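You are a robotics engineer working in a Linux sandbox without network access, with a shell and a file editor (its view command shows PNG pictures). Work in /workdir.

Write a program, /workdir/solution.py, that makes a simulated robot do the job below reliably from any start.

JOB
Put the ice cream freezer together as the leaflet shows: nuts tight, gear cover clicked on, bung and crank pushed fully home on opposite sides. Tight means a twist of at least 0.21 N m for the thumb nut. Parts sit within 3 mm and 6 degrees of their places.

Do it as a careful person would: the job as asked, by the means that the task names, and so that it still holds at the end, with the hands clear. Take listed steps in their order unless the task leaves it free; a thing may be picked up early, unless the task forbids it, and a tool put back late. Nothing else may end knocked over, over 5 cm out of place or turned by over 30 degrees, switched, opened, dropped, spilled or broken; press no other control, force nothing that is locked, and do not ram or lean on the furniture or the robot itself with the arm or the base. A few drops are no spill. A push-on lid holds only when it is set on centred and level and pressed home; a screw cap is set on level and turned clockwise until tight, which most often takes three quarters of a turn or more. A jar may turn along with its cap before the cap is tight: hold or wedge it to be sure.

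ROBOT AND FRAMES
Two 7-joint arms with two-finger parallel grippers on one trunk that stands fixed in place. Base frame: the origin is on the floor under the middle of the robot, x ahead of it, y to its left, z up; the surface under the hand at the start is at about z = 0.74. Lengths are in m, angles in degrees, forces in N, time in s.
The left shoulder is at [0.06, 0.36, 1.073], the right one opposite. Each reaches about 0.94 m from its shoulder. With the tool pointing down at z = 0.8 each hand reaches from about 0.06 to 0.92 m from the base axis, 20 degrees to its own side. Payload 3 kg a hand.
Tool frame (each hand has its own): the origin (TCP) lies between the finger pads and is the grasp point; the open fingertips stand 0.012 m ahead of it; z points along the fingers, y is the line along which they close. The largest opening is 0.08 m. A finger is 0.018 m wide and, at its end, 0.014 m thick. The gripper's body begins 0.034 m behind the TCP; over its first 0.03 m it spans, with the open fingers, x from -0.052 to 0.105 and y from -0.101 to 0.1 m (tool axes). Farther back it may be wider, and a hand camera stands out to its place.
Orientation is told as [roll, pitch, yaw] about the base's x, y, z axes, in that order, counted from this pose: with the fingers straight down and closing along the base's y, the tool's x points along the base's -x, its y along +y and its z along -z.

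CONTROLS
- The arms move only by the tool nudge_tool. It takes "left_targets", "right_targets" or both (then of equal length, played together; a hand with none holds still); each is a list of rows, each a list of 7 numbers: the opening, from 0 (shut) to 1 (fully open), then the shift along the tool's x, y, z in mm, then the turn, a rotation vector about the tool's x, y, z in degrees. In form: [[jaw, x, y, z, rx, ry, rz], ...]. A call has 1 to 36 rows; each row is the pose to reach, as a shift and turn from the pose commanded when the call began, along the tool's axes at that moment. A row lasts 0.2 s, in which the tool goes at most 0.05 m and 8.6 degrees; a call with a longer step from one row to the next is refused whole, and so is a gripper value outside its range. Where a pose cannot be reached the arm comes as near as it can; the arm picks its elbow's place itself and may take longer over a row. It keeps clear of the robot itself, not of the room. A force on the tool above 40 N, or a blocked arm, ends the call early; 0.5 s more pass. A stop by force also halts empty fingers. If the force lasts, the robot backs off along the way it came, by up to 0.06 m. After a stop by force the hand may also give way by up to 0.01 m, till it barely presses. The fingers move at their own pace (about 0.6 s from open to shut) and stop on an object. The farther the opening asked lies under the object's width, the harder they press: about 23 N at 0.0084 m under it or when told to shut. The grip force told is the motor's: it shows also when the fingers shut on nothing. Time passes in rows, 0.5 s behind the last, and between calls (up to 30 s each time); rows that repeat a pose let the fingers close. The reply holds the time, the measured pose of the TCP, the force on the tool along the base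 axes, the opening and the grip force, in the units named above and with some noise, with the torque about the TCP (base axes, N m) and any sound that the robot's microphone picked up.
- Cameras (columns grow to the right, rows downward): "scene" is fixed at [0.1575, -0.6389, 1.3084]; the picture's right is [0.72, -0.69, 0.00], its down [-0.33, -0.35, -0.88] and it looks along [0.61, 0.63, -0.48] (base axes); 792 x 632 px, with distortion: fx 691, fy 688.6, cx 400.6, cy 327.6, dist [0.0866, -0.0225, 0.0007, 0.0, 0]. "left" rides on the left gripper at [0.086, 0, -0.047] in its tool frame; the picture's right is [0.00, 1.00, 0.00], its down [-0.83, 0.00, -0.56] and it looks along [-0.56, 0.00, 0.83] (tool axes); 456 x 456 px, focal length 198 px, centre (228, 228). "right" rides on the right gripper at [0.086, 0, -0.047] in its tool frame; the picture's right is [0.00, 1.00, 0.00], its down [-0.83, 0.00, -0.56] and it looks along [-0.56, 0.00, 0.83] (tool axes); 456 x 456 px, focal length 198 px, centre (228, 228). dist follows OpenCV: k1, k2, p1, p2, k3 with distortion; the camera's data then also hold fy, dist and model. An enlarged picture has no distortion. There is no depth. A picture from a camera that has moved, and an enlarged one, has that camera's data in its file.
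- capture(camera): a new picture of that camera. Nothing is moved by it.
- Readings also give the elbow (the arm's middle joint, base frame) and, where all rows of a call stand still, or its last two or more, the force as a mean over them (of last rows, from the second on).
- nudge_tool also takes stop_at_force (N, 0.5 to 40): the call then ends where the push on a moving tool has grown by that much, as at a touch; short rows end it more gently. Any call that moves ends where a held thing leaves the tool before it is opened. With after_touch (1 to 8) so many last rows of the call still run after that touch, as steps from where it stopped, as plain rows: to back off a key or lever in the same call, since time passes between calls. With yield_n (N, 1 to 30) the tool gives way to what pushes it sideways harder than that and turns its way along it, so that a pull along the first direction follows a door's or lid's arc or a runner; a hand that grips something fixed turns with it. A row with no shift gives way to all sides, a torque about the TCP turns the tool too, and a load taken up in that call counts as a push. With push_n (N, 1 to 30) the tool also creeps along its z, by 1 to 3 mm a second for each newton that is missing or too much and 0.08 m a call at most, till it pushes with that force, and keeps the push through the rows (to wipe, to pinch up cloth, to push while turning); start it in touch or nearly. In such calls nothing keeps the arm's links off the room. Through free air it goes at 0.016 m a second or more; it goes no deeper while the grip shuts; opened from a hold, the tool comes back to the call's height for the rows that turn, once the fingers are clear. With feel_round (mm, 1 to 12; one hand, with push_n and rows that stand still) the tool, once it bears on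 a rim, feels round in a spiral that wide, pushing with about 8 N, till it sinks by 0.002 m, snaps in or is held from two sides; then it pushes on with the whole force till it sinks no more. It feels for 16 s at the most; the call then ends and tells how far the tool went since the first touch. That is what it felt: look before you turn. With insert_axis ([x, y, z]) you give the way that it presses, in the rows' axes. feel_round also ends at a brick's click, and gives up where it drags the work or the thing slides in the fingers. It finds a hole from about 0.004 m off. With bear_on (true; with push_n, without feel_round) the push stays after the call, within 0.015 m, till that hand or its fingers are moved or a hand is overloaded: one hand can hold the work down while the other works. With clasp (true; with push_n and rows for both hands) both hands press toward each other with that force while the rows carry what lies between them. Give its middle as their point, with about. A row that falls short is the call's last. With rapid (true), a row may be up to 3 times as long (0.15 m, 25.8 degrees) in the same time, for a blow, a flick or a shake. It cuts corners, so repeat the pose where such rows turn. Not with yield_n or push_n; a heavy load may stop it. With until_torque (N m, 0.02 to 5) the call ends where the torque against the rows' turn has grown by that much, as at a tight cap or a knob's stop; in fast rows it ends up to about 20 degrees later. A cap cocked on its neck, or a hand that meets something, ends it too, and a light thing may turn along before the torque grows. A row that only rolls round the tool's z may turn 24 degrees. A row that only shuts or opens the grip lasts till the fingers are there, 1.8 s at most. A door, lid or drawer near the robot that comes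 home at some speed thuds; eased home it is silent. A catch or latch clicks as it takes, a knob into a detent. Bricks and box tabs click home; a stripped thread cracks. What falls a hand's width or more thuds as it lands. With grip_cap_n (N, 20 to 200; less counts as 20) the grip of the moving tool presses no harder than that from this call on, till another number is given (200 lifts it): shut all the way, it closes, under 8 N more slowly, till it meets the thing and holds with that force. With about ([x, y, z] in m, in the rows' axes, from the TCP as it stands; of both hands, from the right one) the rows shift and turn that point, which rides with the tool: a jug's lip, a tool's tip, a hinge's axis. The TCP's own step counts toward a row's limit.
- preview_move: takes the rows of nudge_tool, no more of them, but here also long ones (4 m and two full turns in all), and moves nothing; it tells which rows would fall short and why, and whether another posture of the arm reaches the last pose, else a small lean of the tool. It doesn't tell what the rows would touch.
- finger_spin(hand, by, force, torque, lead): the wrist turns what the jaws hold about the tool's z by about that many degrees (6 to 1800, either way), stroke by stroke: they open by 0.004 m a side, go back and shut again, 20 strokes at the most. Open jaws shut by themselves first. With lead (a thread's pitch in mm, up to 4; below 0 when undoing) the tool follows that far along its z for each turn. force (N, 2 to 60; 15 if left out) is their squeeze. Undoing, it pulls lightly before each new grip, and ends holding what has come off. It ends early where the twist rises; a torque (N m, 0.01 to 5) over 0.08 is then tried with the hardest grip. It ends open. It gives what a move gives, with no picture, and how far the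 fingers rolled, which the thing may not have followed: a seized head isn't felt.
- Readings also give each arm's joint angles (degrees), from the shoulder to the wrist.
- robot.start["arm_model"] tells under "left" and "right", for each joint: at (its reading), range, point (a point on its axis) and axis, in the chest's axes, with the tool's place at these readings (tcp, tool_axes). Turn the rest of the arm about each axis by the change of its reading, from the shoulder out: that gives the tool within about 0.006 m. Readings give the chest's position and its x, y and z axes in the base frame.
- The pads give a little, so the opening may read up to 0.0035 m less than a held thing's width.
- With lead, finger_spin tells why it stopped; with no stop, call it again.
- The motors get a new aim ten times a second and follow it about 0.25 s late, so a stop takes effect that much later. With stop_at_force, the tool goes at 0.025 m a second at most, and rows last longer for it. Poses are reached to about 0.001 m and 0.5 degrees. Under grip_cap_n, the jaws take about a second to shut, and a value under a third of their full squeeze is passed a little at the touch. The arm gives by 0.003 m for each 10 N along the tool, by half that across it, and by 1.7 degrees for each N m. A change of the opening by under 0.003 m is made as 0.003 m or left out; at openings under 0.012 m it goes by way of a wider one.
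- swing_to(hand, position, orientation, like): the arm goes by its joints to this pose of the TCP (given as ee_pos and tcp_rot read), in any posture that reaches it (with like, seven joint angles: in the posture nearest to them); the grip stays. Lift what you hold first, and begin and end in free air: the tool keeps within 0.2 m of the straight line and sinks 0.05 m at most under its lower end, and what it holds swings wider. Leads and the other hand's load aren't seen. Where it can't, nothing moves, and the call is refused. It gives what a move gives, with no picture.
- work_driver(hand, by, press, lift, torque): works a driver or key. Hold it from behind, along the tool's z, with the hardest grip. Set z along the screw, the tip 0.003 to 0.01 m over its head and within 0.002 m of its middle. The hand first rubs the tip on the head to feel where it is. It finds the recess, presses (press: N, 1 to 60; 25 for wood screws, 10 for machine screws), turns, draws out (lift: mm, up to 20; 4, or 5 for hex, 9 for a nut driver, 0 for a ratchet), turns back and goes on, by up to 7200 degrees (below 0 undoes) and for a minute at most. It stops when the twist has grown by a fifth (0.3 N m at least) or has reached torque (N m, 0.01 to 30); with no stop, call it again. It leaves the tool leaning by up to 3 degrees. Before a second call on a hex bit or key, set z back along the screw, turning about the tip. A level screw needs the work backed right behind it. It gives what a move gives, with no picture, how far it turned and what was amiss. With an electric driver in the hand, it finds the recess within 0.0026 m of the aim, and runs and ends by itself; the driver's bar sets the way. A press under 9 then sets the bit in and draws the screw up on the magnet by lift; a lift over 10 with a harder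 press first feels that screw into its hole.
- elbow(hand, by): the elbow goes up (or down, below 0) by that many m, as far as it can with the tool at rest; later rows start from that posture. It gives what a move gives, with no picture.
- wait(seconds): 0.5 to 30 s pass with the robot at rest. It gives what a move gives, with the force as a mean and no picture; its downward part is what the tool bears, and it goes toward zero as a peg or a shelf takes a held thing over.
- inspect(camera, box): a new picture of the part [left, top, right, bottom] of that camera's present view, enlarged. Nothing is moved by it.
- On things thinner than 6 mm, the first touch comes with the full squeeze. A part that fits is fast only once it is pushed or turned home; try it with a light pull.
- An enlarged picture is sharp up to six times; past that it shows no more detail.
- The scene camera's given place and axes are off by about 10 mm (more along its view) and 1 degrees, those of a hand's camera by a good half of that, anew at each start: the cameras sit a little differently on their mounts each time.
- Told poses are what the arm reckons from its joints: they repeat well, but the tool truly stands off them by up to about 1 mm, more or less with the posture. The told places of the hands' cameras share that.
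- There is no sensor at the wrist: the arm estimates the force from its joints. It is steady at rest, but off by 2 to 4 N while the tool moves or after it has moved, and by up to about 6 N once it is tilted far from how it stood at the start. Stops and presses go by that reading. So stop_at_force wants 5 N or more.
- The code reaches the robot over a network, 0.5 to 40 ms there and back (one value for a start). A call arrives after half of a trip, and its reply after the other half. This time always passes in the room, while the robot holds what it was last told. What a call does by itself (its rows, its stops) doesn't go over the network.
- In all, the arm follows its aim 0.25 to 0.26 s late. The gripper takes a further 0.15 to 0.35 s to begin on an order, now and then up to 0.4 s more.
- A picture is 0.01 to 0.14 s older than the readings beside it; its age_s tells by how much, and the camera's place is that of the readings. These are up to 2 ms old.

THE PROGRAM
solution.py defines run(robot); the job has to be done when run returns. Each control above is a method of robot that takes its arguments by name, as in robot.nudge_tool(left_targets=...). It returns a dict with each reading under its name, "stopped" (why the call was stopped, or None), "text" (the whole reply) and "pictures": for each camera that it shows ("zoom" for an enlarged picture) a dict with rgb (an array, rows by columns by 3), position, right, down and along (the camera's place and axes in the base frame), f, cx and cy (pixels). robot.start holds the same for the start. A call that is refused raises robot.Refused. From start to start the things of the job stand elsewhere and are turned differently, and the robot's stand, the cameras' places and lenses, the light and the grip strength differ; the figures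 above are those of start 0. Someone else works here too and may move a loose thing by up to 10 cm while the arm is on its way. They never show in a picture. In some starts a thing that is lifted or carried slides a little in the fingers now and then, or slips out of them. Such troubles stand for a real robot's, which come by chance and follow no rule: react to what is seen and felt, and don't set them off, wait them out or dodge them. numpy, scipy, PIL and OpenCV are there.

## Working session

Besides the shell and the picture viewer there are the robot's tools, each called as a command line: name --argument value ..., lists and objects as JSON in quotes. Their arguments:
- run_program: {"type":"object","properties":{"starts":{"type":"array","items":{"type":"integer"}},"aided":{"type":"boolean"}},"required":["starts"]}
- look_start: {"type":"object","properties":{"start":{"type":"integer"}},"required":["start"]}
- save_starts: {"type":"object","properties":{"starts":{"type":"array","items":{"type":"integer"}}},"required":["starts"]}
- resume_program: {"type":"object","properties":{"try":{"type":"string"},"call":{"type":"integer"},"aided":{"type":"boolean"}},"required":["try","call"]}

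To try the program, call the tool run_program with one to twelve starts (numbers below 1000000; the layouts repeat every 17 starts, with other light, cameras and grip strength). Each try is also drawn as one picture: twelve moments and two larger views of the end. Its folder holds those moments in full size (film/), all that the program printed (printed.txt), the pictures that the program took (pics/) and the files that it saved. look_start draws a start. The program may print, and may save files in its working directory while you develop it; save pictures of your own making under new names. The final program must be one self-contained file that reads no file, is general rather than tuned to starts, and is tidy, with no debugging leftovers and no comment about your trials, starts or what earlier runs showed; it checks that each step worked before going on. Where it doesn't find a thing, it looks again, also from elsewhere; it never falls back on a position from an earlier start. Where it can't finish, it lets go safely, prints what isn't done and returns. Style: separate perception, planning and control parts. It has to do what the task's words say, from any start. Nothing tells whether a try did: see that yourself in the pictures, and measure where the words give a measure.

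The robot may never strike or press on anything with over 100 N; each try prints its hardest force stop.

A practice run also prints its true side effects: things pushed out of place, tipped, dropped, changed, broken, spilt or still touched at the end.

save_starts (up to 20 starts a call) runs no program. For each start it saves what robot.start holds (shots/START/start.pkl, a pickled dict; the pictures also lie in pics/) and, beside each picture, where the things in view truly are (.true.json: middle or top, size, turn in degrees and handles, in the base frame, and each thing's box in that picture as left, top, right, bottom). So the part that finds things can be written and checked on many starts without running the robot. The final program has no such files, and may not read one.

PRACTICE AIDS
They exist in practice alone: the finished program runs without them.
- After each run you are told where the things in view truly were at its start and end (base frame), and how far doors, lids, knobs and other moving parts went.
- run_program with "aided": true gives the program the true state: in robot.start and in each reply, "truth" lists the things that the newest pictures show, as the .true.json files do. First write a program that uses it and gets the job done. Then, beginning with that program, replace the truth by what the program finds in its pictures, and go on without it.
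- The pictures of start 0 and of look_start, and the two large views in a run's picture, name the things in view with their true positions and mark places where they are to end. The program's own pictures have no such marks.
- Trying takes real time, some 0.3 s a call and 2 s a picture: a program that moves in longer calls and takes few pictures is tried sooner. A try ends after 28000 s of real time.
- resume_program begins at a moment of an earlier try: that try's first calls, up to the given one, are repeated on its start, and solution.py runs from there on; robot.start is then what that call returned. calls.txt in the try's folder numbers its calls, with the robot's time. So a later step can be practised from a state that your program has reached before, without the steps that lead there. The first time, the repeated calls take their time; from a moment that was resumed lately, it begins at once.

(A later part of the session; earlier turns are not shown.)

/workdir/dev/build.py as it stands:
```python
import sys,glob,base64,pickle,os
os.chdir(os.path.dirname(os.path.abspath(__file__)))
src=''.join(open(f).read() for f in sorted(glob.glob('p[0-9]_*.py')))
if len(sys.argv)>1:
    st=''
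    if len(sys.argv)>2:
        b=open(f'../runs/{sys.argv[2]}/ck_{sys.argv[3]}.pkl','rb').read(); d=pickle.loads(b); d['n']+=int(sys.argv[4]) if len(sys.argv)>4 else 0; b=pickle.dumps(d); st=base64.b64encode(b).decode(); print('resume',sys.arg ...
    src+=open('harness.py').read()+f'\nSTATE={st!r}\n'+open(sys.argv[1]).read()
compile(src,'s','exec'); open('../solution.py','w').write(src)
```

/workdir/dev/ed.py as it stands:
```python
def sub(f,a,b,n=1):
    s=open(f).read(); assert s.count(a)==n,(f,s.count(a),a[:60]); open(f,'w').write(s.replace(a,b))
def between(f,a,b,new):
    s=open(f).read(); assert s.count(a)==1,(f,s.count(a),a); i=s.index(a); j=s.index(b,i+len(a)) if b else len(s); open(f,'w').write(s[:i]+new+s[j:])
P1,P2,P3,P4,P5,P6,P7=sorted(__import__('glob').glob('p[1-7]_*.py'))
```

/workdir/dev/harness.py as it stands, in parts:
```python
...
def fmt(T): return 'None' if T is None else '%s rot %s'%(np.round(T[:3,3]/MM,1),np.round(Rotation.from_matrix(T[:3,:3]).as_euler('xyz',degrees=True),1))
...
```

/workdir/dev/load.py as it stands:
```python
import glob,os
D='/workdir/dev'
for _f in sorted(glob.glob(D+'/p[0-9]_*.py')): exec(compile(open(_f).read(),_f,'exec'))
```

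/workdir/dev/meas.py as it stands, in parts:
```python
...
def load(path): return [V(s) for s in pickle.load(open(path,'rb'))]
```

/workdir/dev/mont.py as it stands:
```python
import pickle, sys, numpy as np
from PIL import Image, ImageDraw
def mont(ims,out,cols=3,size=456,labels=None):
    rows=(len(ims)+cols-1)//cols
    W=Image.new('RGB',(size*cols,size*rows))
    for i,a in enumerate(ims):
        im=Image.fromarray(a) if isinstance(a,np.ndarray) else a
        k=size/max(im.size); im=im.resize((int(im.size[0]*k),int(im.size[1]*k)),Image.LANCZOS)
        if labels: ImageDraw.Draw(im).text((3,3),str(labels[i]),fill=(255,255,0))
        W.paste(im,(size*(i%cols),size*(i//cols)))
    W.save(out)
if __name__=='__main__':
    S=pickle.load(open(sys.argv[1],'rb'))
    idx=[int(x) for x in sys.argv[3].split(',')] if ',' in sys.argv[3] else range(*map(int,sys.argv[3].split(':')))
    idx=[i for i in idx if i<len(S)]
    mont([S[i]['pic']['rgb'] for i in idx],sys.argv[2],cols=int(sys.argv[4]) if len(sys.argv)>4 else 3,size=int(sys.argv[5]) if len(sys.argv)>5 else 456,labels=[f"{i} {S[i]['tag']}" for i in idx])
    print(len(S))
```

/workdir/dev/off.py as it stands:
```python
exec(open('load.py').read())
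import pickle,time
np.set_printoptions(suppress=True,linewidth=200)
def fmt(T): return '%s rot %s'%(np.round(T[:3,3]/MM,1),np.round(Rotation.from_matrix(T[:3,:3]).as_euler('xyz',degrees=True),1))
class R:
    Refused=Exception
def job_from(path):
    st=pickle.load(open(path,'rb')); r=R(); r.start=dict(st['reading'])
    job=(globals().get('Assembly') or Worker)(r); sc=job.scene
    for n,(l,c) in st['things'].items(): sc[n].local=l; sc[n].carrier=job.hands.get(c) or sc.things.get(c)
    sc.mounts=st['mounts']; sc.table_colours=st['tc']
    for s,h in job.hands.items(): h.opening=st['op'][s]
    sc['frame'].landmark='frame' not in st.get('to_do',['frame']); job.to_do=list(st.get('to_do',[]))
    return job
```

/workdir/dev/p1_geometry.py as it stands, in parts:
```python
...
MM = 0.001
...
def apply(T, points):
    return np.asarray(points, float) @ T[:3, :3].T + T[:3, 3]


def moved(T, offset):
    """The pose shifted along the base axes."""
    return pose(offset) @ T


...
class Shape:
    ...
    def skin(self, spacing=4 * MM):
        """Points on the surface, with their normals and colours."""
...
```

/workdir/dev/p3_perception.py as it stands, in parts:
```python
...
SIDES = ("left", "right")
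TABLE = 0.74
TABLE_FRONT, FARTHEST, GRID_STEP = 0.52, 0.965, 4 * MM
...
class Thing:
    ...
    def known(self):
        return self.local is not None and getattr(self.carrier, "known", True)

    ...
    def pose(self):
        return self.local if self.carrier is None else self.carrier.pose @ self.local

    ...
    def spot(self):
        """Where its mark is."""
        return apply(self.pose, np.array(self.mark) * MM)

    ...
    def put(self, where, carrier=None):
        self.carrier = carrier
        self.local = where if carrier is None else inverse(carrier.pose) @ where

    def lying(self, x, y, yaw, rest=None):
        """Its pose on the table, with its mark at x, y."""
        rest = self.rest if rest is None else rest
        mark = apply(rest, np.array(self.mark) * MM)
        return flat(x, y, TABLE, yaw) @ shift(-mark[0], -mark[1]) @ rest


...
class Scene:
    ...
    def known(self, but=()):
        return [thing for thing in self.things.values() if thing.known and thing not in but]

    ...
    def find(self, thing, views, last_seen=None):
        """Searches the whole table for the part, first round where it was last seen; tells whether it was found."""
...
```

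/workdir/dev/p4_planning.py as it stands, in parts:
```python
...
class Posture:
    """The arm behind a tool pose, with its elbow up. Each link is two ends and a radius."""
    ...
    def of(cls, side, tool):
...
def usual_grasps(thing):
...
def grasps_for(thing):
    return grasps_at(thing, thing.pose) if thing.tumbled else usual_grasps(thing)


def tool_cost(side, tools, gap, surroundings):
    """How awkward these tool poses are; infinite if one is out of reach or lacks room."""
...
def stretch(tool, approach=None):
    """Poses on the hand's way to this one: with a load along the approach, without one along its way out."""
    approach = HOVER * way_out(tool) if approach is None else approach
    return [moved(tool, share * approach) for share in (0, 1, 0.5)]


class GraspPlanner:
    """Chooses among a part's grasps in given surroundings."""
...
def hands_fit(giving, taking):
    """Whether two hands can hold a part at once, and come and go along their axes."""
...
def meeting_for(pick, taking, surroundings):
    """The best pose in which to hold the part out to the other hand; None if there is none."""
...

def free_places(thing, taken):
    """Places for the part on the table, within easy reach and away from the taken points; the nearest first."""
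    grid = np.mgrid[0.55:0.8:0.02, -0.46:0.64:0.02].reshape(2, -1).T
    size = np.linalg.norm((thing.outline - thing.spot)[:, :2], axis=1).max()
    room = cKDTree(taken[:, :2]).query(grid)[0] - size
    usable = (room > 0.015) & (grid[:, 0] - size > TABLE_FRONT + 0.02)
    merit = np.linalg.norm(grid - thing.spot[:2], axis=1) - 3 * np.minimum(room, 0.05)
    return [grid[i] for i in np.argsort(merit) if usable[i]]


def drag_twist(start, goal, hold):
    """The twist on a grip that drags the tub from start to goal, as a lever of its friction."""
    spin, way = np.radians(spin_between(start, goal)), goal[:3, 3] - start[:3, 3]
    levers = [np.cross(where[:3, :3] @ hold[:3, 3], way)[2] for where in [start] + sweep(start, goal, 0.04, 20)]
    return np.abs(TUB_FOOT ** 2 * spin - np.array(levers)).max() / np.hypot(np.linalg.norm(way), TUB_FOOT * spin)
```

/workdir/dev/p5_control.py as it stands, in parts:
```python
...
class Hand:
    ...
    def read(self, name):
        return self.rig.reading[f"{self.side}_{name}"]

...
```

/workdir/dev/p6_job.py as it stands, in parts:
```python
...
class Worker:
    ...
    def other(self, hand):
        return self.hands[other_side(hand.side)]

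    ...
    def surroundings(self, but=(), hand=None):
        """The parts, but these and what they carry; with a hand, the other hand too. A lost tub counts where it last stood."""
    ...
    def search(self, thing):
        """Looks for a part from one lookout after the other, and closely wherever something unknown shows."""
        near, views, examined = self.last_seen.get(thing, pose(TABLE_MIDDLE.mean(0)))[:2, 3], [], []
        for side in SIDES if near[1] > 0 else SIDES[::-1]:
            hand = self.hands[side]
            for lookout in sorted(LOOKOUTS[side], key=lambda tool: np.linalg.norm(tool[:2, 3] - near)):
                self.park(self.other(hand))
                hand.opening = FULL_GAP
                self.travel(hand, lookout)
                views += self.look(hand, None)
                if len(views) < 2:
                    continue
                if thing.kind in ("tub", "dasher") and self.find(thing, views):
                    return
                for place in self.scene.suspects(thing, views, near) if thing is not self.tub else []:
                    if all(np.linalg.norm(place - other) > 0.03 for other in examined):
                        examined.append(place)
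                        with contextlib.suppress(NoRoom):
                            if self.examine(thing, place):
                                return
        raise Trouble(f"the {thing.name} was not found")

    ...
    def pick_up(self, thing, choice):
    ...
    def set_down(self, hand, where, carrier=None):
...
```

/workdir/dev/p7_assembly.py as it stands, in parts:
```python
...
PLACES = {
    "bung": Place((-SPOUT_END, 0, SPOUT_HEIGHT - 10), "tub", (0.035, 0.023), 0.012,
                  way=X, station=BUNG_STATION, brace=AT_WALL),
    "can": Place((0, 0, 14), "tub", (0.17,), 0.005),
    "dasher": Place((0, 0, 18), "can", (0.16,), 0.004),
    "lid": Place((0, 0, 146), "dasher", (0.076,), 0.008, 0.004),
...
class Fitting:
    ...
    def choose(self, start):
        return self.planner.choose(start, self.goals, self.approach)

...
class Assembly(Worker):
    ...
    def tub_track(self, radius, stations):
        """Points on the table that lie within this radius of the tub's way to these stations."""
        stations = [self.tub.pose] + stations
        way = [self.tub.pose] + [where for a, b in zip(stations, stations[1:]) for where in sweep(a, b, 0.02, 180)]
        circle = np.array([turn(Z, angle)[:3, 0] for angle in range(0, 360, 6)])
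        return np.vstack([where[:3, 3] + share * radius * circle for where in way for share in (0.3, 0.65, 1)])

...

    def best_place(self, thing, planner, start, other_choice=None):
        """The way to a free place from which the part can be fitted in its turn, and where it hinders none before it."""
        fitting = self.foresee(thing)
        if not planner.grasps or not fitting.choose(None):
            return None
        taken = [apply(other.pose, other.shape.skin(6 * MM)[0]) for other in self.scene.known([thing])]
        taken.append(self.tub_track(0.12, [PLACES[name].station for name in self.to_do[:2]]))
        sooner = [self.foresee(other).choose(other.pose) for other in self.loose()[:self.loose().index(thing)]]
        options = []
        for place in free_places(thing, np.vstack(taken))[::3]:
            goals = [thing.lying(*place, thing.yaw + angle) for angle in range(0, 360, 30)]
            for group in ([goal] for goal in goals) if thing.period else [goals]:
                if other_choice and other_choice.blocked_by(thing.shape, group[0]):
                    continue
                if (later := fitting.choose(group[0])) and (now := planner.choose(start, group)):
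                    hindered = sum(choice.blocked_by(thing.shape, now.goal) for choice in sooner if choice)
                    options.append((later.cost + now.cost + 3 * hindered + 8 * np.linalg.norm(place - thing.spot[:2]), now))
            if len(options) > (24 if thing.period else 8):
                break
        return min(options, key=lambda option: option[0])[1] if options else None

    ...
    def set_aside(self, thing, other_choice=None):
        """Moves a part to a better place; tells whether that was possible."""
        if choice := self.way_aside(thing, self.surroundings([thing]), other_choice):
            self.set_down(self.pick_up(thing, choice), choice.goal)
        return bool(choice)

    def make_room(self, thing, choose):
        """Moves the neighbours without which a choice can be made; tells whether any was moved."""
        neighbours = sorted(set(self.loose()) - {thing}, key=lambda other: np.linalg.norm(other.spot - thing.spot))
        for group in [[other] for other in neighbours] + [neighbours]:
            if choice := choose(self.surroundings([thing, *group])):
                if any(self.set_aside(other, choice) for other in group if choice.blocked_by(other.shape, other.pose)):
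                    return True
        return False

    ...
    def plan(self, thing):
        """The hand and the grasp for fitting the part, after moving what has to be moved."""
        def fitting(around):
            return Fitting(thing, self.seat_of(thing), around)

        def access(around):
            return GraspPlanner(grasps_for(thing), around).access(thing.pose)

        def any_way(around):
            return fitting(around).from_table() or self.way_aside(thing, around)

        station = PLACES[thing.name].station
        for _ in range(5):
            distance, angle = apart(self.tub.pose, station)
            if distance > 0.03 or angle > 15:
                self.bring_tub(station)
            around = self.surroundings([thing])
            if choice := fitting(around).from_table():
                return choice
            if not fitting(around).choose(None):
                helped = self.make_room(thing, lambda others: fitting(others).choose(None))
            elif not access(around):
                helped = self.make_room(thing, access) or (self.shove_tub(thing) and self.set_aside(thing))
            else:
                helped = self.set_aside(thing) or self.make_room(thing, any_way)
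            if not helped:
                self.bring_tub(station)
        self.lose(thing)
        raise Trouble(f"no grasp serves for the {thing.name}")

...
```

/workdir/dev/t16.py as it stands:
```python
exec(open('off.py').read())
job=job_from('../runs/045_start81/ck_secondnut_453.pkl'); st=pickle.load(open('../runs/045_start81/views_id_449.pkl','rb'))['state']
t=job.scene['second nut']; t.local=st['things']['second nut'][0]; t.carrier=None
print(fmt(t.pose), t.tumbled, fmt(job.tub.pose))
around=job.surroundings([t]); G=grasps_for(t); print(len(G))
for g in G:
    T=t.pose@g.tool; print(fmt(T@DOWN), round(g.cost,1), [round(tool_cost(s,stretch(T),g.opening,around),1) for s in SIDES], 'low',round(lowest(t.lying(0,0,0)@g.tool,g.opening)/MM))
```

```bash
cd /workdir/dev; cat >> t16.py <<'E'
for g in G:
    T=t.pose@g.tool
    if np.isfinite(tool_cost('right',stretch(T),g.opening,around)):
        fits=[h for h in usual_grasps(t) if hands_fit(g,h)]
        pick=GraspPlanner([g],around,['right']).access(t.pose)
        print(fmt(g.tool),len(fits),[ (round(h.cost,1),meeting_for(pick,h,around) is not None) for h in fits[:6]])
for s in SIDES:
    a=Posture.of(s,t.pose@G[5].tool); print(s,a.slack,a.bend,a.swivel,a.roll)
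E
python3 t16.py | tail -10; grep -n "def nut_shape" -A12 p2_parts.py; grep -n "def hand_shape" -A28 p2_parts.py; grep -n "def can_shape" -A14 p2_parts.py
```

```text
[522.3 217.4 756.3] rot [   0.3   45.6 -176.8] 1.3 [inf, np.float64(0.7)] low -35
[0. 0. 9.] rot [-0. 90.  0.] 0 []
[0. 0. 9.] rot [180. -90.   0.] 0 []
[-3.9  0.  10. ] rot [180.  75. 180.] 0 []
[-3.9  0.  10. ] rot [180. -75.   0.] 0 []
[-3.5  0.  11. ] rot [180.  60. 180.] 0 []
[-6.9  0.  13. ] rot [180. -60.   0.] 0 []
[-2.8  0.  11.8] rot [180.  45. 180.] 0 []
left 0.3071142324895521 13.529613853659592 -0.04512790598514853 -114.89882835259135
right 0.05699789872646144 47.01556593233827 0.7370699208847906 -86.28582337454239
144:def nut_shape():
145-    s = Shape()
146-    s.lathe([(3.2, 0), (8.1, 0), (8.1, 5), (12.9, 5), (13.7, 6), (13.7, 14), (13, 15), (3.2, 15), (3.2, 0)], "brass")
147-    for radius, z, count in ((13.1, 15, 32), (3.2, 15, 24), (12.9, 5, 24), (8.1, 5, 16), (8.1, 0, 16), (3.9, 0, 16)):
148-        s.ring(radius, z, count)
149-    return s
150-
151-
152-def gear_shape():
153-    s = Shape()
154-    s.lathe([(0, 2), (4.4, 2), (5.9, 0), (28.5, 0), (28.5, 2), (19.2, 6.6), (0, 6.6)], "brass")
155-    s.box((-9.6, -9.6, 6), (9.6, 9.6, 22), "brass")
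156-    s.loop(square(9.6, 22), 7)
203:def hand_shape(gap, whole=True):
204-    """A hand in its tool frame, with the fingers this far apart."""
205-    s = Shape()
206-    half = gap / MM / 2
207-    for side in (turn(Z, 0), turn(Z, 180)):
208-        s.box((-9, half, -8), (9, half + 14, 12), "finger", side)
209-        s.box((-10, half + 4, -20), (10, half + 21, -8), "finger", side)
210-        s.box((-11, half + 4, -34), (11, half + 27, -20), "finger", side)
211-    s.box((-22, -103, -110), (22, 104, -34), "body")
212-    if whole:
213-        s.box((-32, -80, -108), (32, 80, -44), "body")
214-        s.box((-53, -25, -81), (-30, 25, -42), "body")
215-        s.box((72, -15, -83), (112, 15, -46), "body")
216-        s.box((25, -6, -98), (80, 6, -70), "body")
217-        s.box((-32, -95, -152), (32, 100, -108), "body")
218-        s.lathe([(0, -290), (47, -290), (47, -105), (0, -105)], "body")
219-    return s
71:def can_shape():
72-    s = Shape()
73-    s.lathe([(0, 0), (46, 0), (46, 140), (44.4, 140)], "mirror")
74-    s.lathe([(44.4, 140), (44.4, 3), (0, 3)], "dark")
75-    s.ring(44.4, 140, 64)
76-    s.ring(46, 140, 32)
77-    s.outline((46, 5), (46, 140), 12)
78-    return s
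79-
80-
81-def dasher_shape():
82-    s = Shape()
83-    s.lathe([(0, 0), (4.5, 0), (4.5, 170), (0, 170)], "mirror")
84-    s.box((-3.45, -3.45, 170), (3.45, 3.45, 194), "mirror")
85-    s.outline((4.5, 115), (4.5, 170), 12)<sys>:0: UserWarning: Gimbal lock detected. Setting third angle to zero since it is not possible to uniquely determine all angles.
```

```bash
cd /workdir/dev; cat vw.py | head -30; cat > t17.py <<'E'
exec(open('off.py').read())
exec(open('vw.py').read()) if 0 else None
from PIL import Image
from mont import mont
d=pickle.load(open('../runs/045_start90/views_su_179.pkl','rb'))
mont([Image.fromarray(np.asarray(v[0]['rgb'])) for v in d['views']],'/tmp/a.png',3,456)
E
python3 t17.py
```

```text
import sys; sys.path.insert(0,'/workdir/dev')
# offline access to saved views
exec(open('load.py').read())
import pickle,sys,types,time
np.set_printoptions(suppress=True,linewidth=200)
def fmt(T): return 'None' if T is None else '%s rot %s'%(np.round(T[:3,3]/MM,1),np.round(Rotation.from_matrix(T[:3,:3]).as_euler('xyz',degrees=True),1))
def load_views(path):
    d=pickle.load(open(path if path.startswith('/') else '../runs/'+path,'rb')); st=d['state']; sc=Scene()
    hands={s:types.SimpleNamespace(side=s,pose=tool_pose(st['reading'][s+'_ee_pos'],*st['reading'][s+'_tcp_rot'][::-1])) for s in SIDES}
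    for n,(l,c) in st['things'].items(): sc[n].local=l; sc[n].carrier=hands.get(c) or sc.things.get(c)
    sc.mounts=st['mounts']; sc.table_colours=st['tc']; stances={}; views=[]
    for pic,side,tools,gaps,key in d['views']:
        views.append(sc.view(pic,stances.setdefault(key,Stance(side,tools,gaps))))
    return sc,views,d
def overlay(sc,view,things,k=1):
    im=cv2.resize(view.rgb,None,fx=k,fy=k,interpolation=cv2.INTER_CUBIC).copy()
    for t in things:
        if not t.known: continue
        w=sc.pose_in(view,t); P=sc.edge_points(view,t,w)[0]
        for u in sc.project(view,apply(w,P)): cv2.circle(im,tuple(int(x) for x in ((u+.5)*k-.5)*16),14*k,(255,0,255),-1,cv2.LINE_AA,4)
    return im
def sheet(ims,cols=4,size=400,path='/tmp/a.png'):
    from mont import mont; from PIL import Image
    mont([Image.fromarray(i) for i in ims],path,min(cols,len(ims)),size)
def ring_map(sc,views,wheres,rs,zs):
    out=np.zeros((len(zs),len(rs))); a=np.arange(90)*2*np.pi/90; c,s=np.cos(a),np.sin(a)
    for v,w in zip(views,wheres):
        gx,gy=(cv2.Sobel(v.image,cv2.CV_32F,i,1-i,scale=1/8) for i in (1,0))
        for i,z in enumerate(zs):
            P=np.stack([rs[:,None]*c,rs[:,None]*s,0*rs[:,None]*c+z],-1)*MM; T=np.broadcast_to(np.stack([-s,c,0*a],-1),P.shape)
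```

View /tmp/a.png

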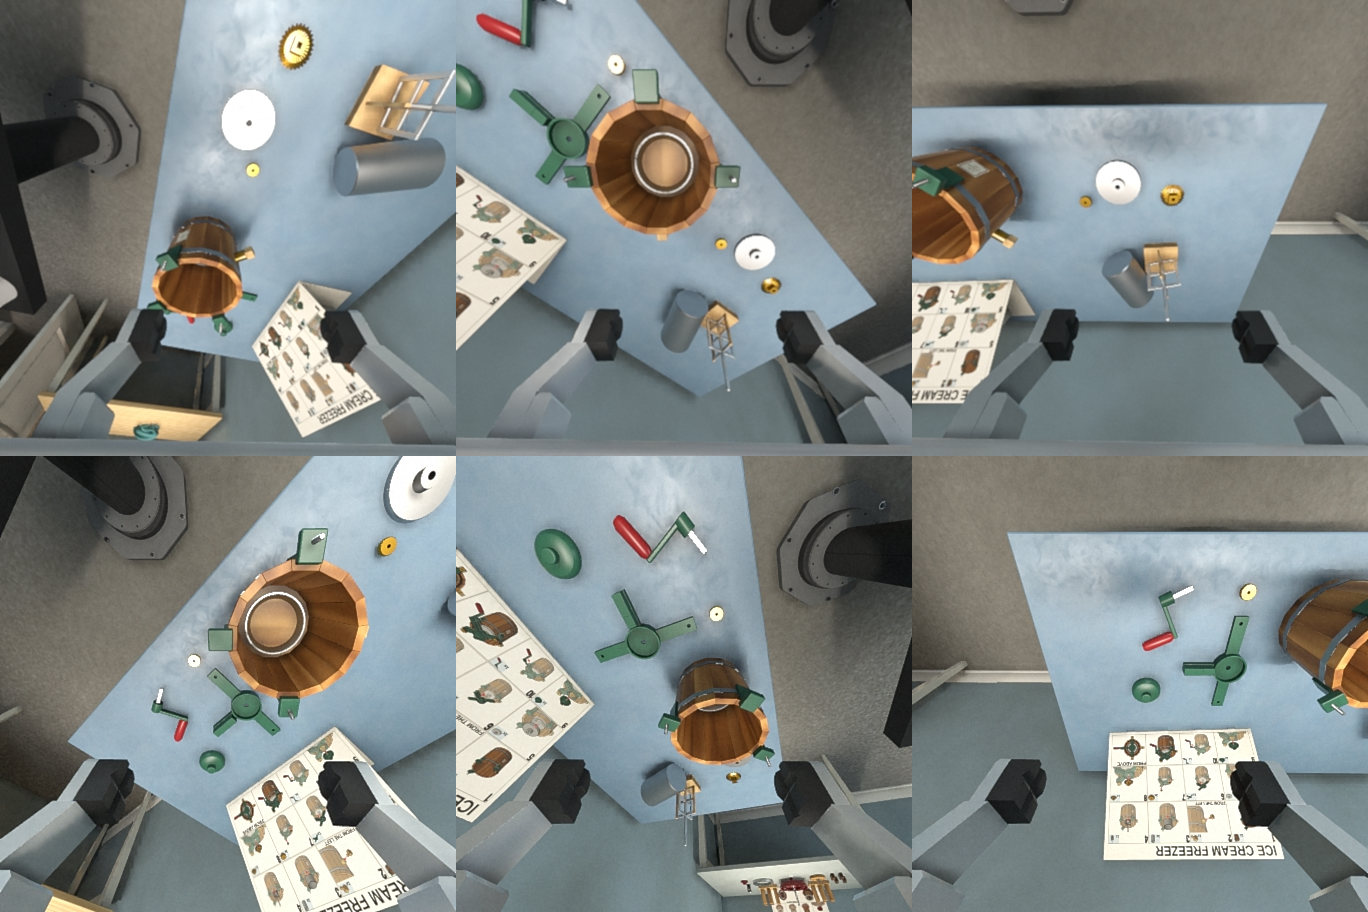

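```bash
cd /workdir/dev; python3 - <<'E'
from ed import *
between(P4,'def free_places(thing, taken):','def drag_twist','''def detour(thing, places):
    """How far the part would have to go. Places near the table's edge, where it could roll off, count as farther."""
    return np.linalg.norm(places - thing.spot[:2], axis=-1) + 2 * np.maximum(TABLE_FRONT + 0.15 - places[..., 0], 0)


def free_places(thing, taken, wanted_room):
    """Places for the part on the table, within easy reach and away from the taken points; the handiest first."""
    grid = np.mgrid[0.55:0.8:0.02, -0.46:0.64:0.02].reshape(2, -1).T
    size = np.linalg.norm((thing.outline - thing.spot)[:, :2], axis=1).max()
    room = cKDTree(taken[:, :2]).query(grid)[0] - size
    usable = (room > 0.015) & (grid[:, 0] - size > TABLE_FRONT + 0.02)
    return [grid[i] for i in np.argsort(detour(thing, grid) - 3 * np.minimum(room, wanted_room)) if usable[i]]


''')
sub(P7,'''    def best_place(self, thing, planner, start, other_choice=None):''','''    def places_for(self, thing, wanted_room=0.05):
        taken = [apply(other.pose, other.shape.skin(6 * MM)[0]) for other in self.scene.known([thing])]
        taken.append(self.tub_track(0.12, [PLACES[name].station for name in self.to_do[:2]]))
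        return free_places(thing, np.vstack(taken), wanted_room)

    def best_place(self, thing, planner, start, other_choice=None):''')
sub(P7,'''        taken = [apply(other.pose, other.shape.skin(6 * MM)[0]) for other in self.scene.known([thing])]
        taken.append(self.tub_track(0.12, [PLACES[name].station for name in self.to_do[:2]]))
        sooner =''','''        sooner =''')
sub(P7,'for place in free_places(thing, np.vstack(taken))[::3]:','for place in self.places_for(thing)[::3]:')
sub(P7,'3 * hindered + 8 * np.linalg.norm(place - thing.spot[:2]), now))','3 * hindered + 8 * detour(thing, place), now))')
sub(P7,'''    def make_room(self, thing, choose):''','''    def lay_open(self, thing, choose):
        """Moves a tumbled part, lying as it does, to an open place where a choice can be made; tells whether it was moved."""
        start, around = thing.pose, self.surroundings([thing])
        planner = GraspPlanner(grasps_for(thing) if thing.tumbled else [], around)
        for place, yaw in itertools.product(self.places_for(thing, 0.15)[:16:8], range(0, 360, 60)):
            if choice := planner.choose(start, [thing.lying(*place, yaw, moved(start, -TABLE * Z))]):
                thing.put(choice.goal)
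                serves = choose(around)
                thing.put(start)
                if serves:
                    self.set_down(self.pick_up(thing, choice), choice.goal)
                    return True
        return False

    def make_room(self, thing, choose):''')
sub(P7,'helped = self.set_aside(thing) or self.make_room(thing, any_way)','helped = self.set_aside(thing) or self.lay_open(thing, any_way) or self.make_room(thing, any_way)')
sub(P6,'if thing.kind in ("tub", "dasher") and self.find(thing, views):','if thing.kind in ("tub", "can", "dasher") and self.find(thing, views):')
E
python3 build.py; export OMP_NUM_THREADS=1; (timeout 560 python3 mock.py 0 1 2 3 4 5 6 7 8 > /tmp/m1.txt 2>&1 &  timeout 560 python3 mock.py 9 10 11 12 13 14 15 16 > /tmp/m2.txt 2>&1; wait); cat /tmp/m1.txt /tmp/m2.txt | cut -c1-200
```

```text
layout 0/0: ok calls 303 rows 1719 pics 103 47s
    first/r (down 690,-160) second/l (down 730,379) tub/l bung/l tub/l can/l dasher/l lid/l frame/r first/r second/l gear/l cover/r crank/r
layout 1/0: ok calls 301 rows 1710 pics 103 38s
    first/r (down 670,-180) second/l (down 670,460) tub/l bung/l tub/l can/l dasher/l lid/l frame/r first/r second/l gear/l cover/r crank/r
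layout 2/0: ok calls 317 rows 1758 pics 106 53s
    first/r (down 670,-160) bung/l (down 670,576) second/l (down 610,240) tub/l bung/l tub/l can/l dasher/l lid/l frame/r first/r second/l gear/l cover/r crank/r
layout 3/0: ok calls 316 rows 1752 pics 106 48s
    bung/l (down 590,196) first/r (down 690,-180) second/l (down 630,259) tub/l bung/l tub/l can/l dasher/l lid/l frame/r first/r second/l gear/l cover/r crank/r
layout 4/0: ok calls 303 rows 1734 pics 103 42s
    first/r (down 690,-160) second/l (down 690,420) tub/l bung/l tub/l can/l dasher/l lid/l frame/r first/r second/l gear/l cover/r crank/r
layout 5/0: ok calls 316 rows 1775 pics 106 45s
    bung/l (down 672,256) first/r (down 670,-180) second/l (down 770,399) tub/l bung/l tub/l can/l dasher/l lid/l frame/r first/r second/l gear/l cover/r crank/r
layout 6/0: ok calls 315 rows 1754 pics 106 35s
    first/r (down 710,-180) second/l (down 710,399) tub/l lid/l (down 750,499) bung/l tub/l can/l dasher/l lid/l frame/r first/r second/l gear/l cover/r crank/r
layout 7/0: ok calls 301 rows 1684 pics 103 30s
    first/r (down 670,-160) second/l (down 730,399) tub/l bung/l tub/l can/l dasher/l lid/l frame/r first/r second/l gear/l cover/r crank/r
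layout 8/0: ok calls 301 rows 1703 pics 103 41s
    first/r (down 670,-160) second/l (down 690,340) tub/l bung/l tub/l can/l dasher/l lid/l frame/r first/r second/l gear/l cover/r crank/r
layout 9/0: ok calls 315 rows 1767 pics 106 49s
    first/l (down 690,420) can/l (down 770,440) second/l (down 630,240) tub/l bung/l tub/l can/l dasher/l lid/l frame/r first/l second/l gear/l cover/r crank/r
layout 10/0: ok calls 318 rows 1779 pics 106 43s
    bung/l (down 569,256) first/r (down 670,-180) second/l (down 670,420) tub/l bung/l tub/l can/l dasher/l lid/l frame/r first/r second/l gear/l cover/r crank/r
layout 11/0: ok calls 301 rows 1671 pics 103 46s
    first/l (down 610,-100) tub/r bung/l tub/l can/l dasher/l lid/l frame/r first/r second/l (down 670,300) second/l gear/l cover/r crank/r
layout 12/0: ok calls 316 rows 1763 pics 106 49s
    first/r (down 670,-300) second/l (down 730,399) bung/l (down 631,236) tub/l bung/l tub/l can/l dasher/l lid/l frame/r first/r second/l gear/l cover/r crank/r
layout 13/0: ok calls 305 rows 1710 pics 103 47s
    second/l (down 630,259) first/r (down 730,-220) tub/l bung/l tub/l can/l dasher/l lid/l frame/r first/r second/l gear/l cover/r crank/r
layout 14/0: ok calls 301 rows 1690 pics 103 37s
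    first/r (down 690,-180) second/l (down 670,399) tub/l bung/l tub/l can/l dasher/l lid/l frame/r first/r second/l gear/l cover/r crank/r
layout 15/0: ok calls 303 rows 1717 pics 103 35s
    first/r (down 670,-180) second/l (down 730,420) tub/l bung/l tub/l can/l dasher/l lid/l frame/r first/r second/l gear/l cover/r crank/r
layout 16/0: ok calls 302 rows 1718 pics 103 31s
    first/r (down 670,-200) second/l (down 630,240) tub/l bung/l tub/l can/l dasher/l lid/l frame/r first/r second/l gear/l cover/r crank/r
```

```bash
cd /workdir/dev; ls; wc -l p*.py; ls ../runs | tail -5
```

```text
M0.pkl
base0.py
build.py
d1.py
d2.py
d3.py
d4.py
e1.py
e2.py
e3.py
e4.py
ed.py
g1.py
g2.py
g3.py
g4.py
g5.py
harness.py
lg.sh
load.py
m1.pkl
m1.py
m2.py
m3.py
m4.py
m5.py
m6.py
m7.py
m8.py
meas.py
mock.py
mock2.py
mont.py
off.py
old
p1_geometry.py
p2_parts.py
p3_perception.py
p4_planning.py
p5_control.py
p6_job.py
p7_assembly.py
replay.py
shapes_par.py
sv.py
sv2.py
t1.py
t10.py
t11.py
t12.py
t13.py
t14.py
t15.py
t16.py
t17.py
t2.py
t3.py
t4.py
t5.py
t6.py
t7.py
t8.py
t9.py
tn.py
vm.py
vw.py
x.py
   240 p1_geometry.py
   219 p2_parts.py
   716 p3_perception.py
   477 p4_planning.py
   134 p5_control.py
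   316 p6_job.py
   508 p7_assembly.py
  2610 total
045_start88
045_start89
045_start90
045_start91
045_start92
```

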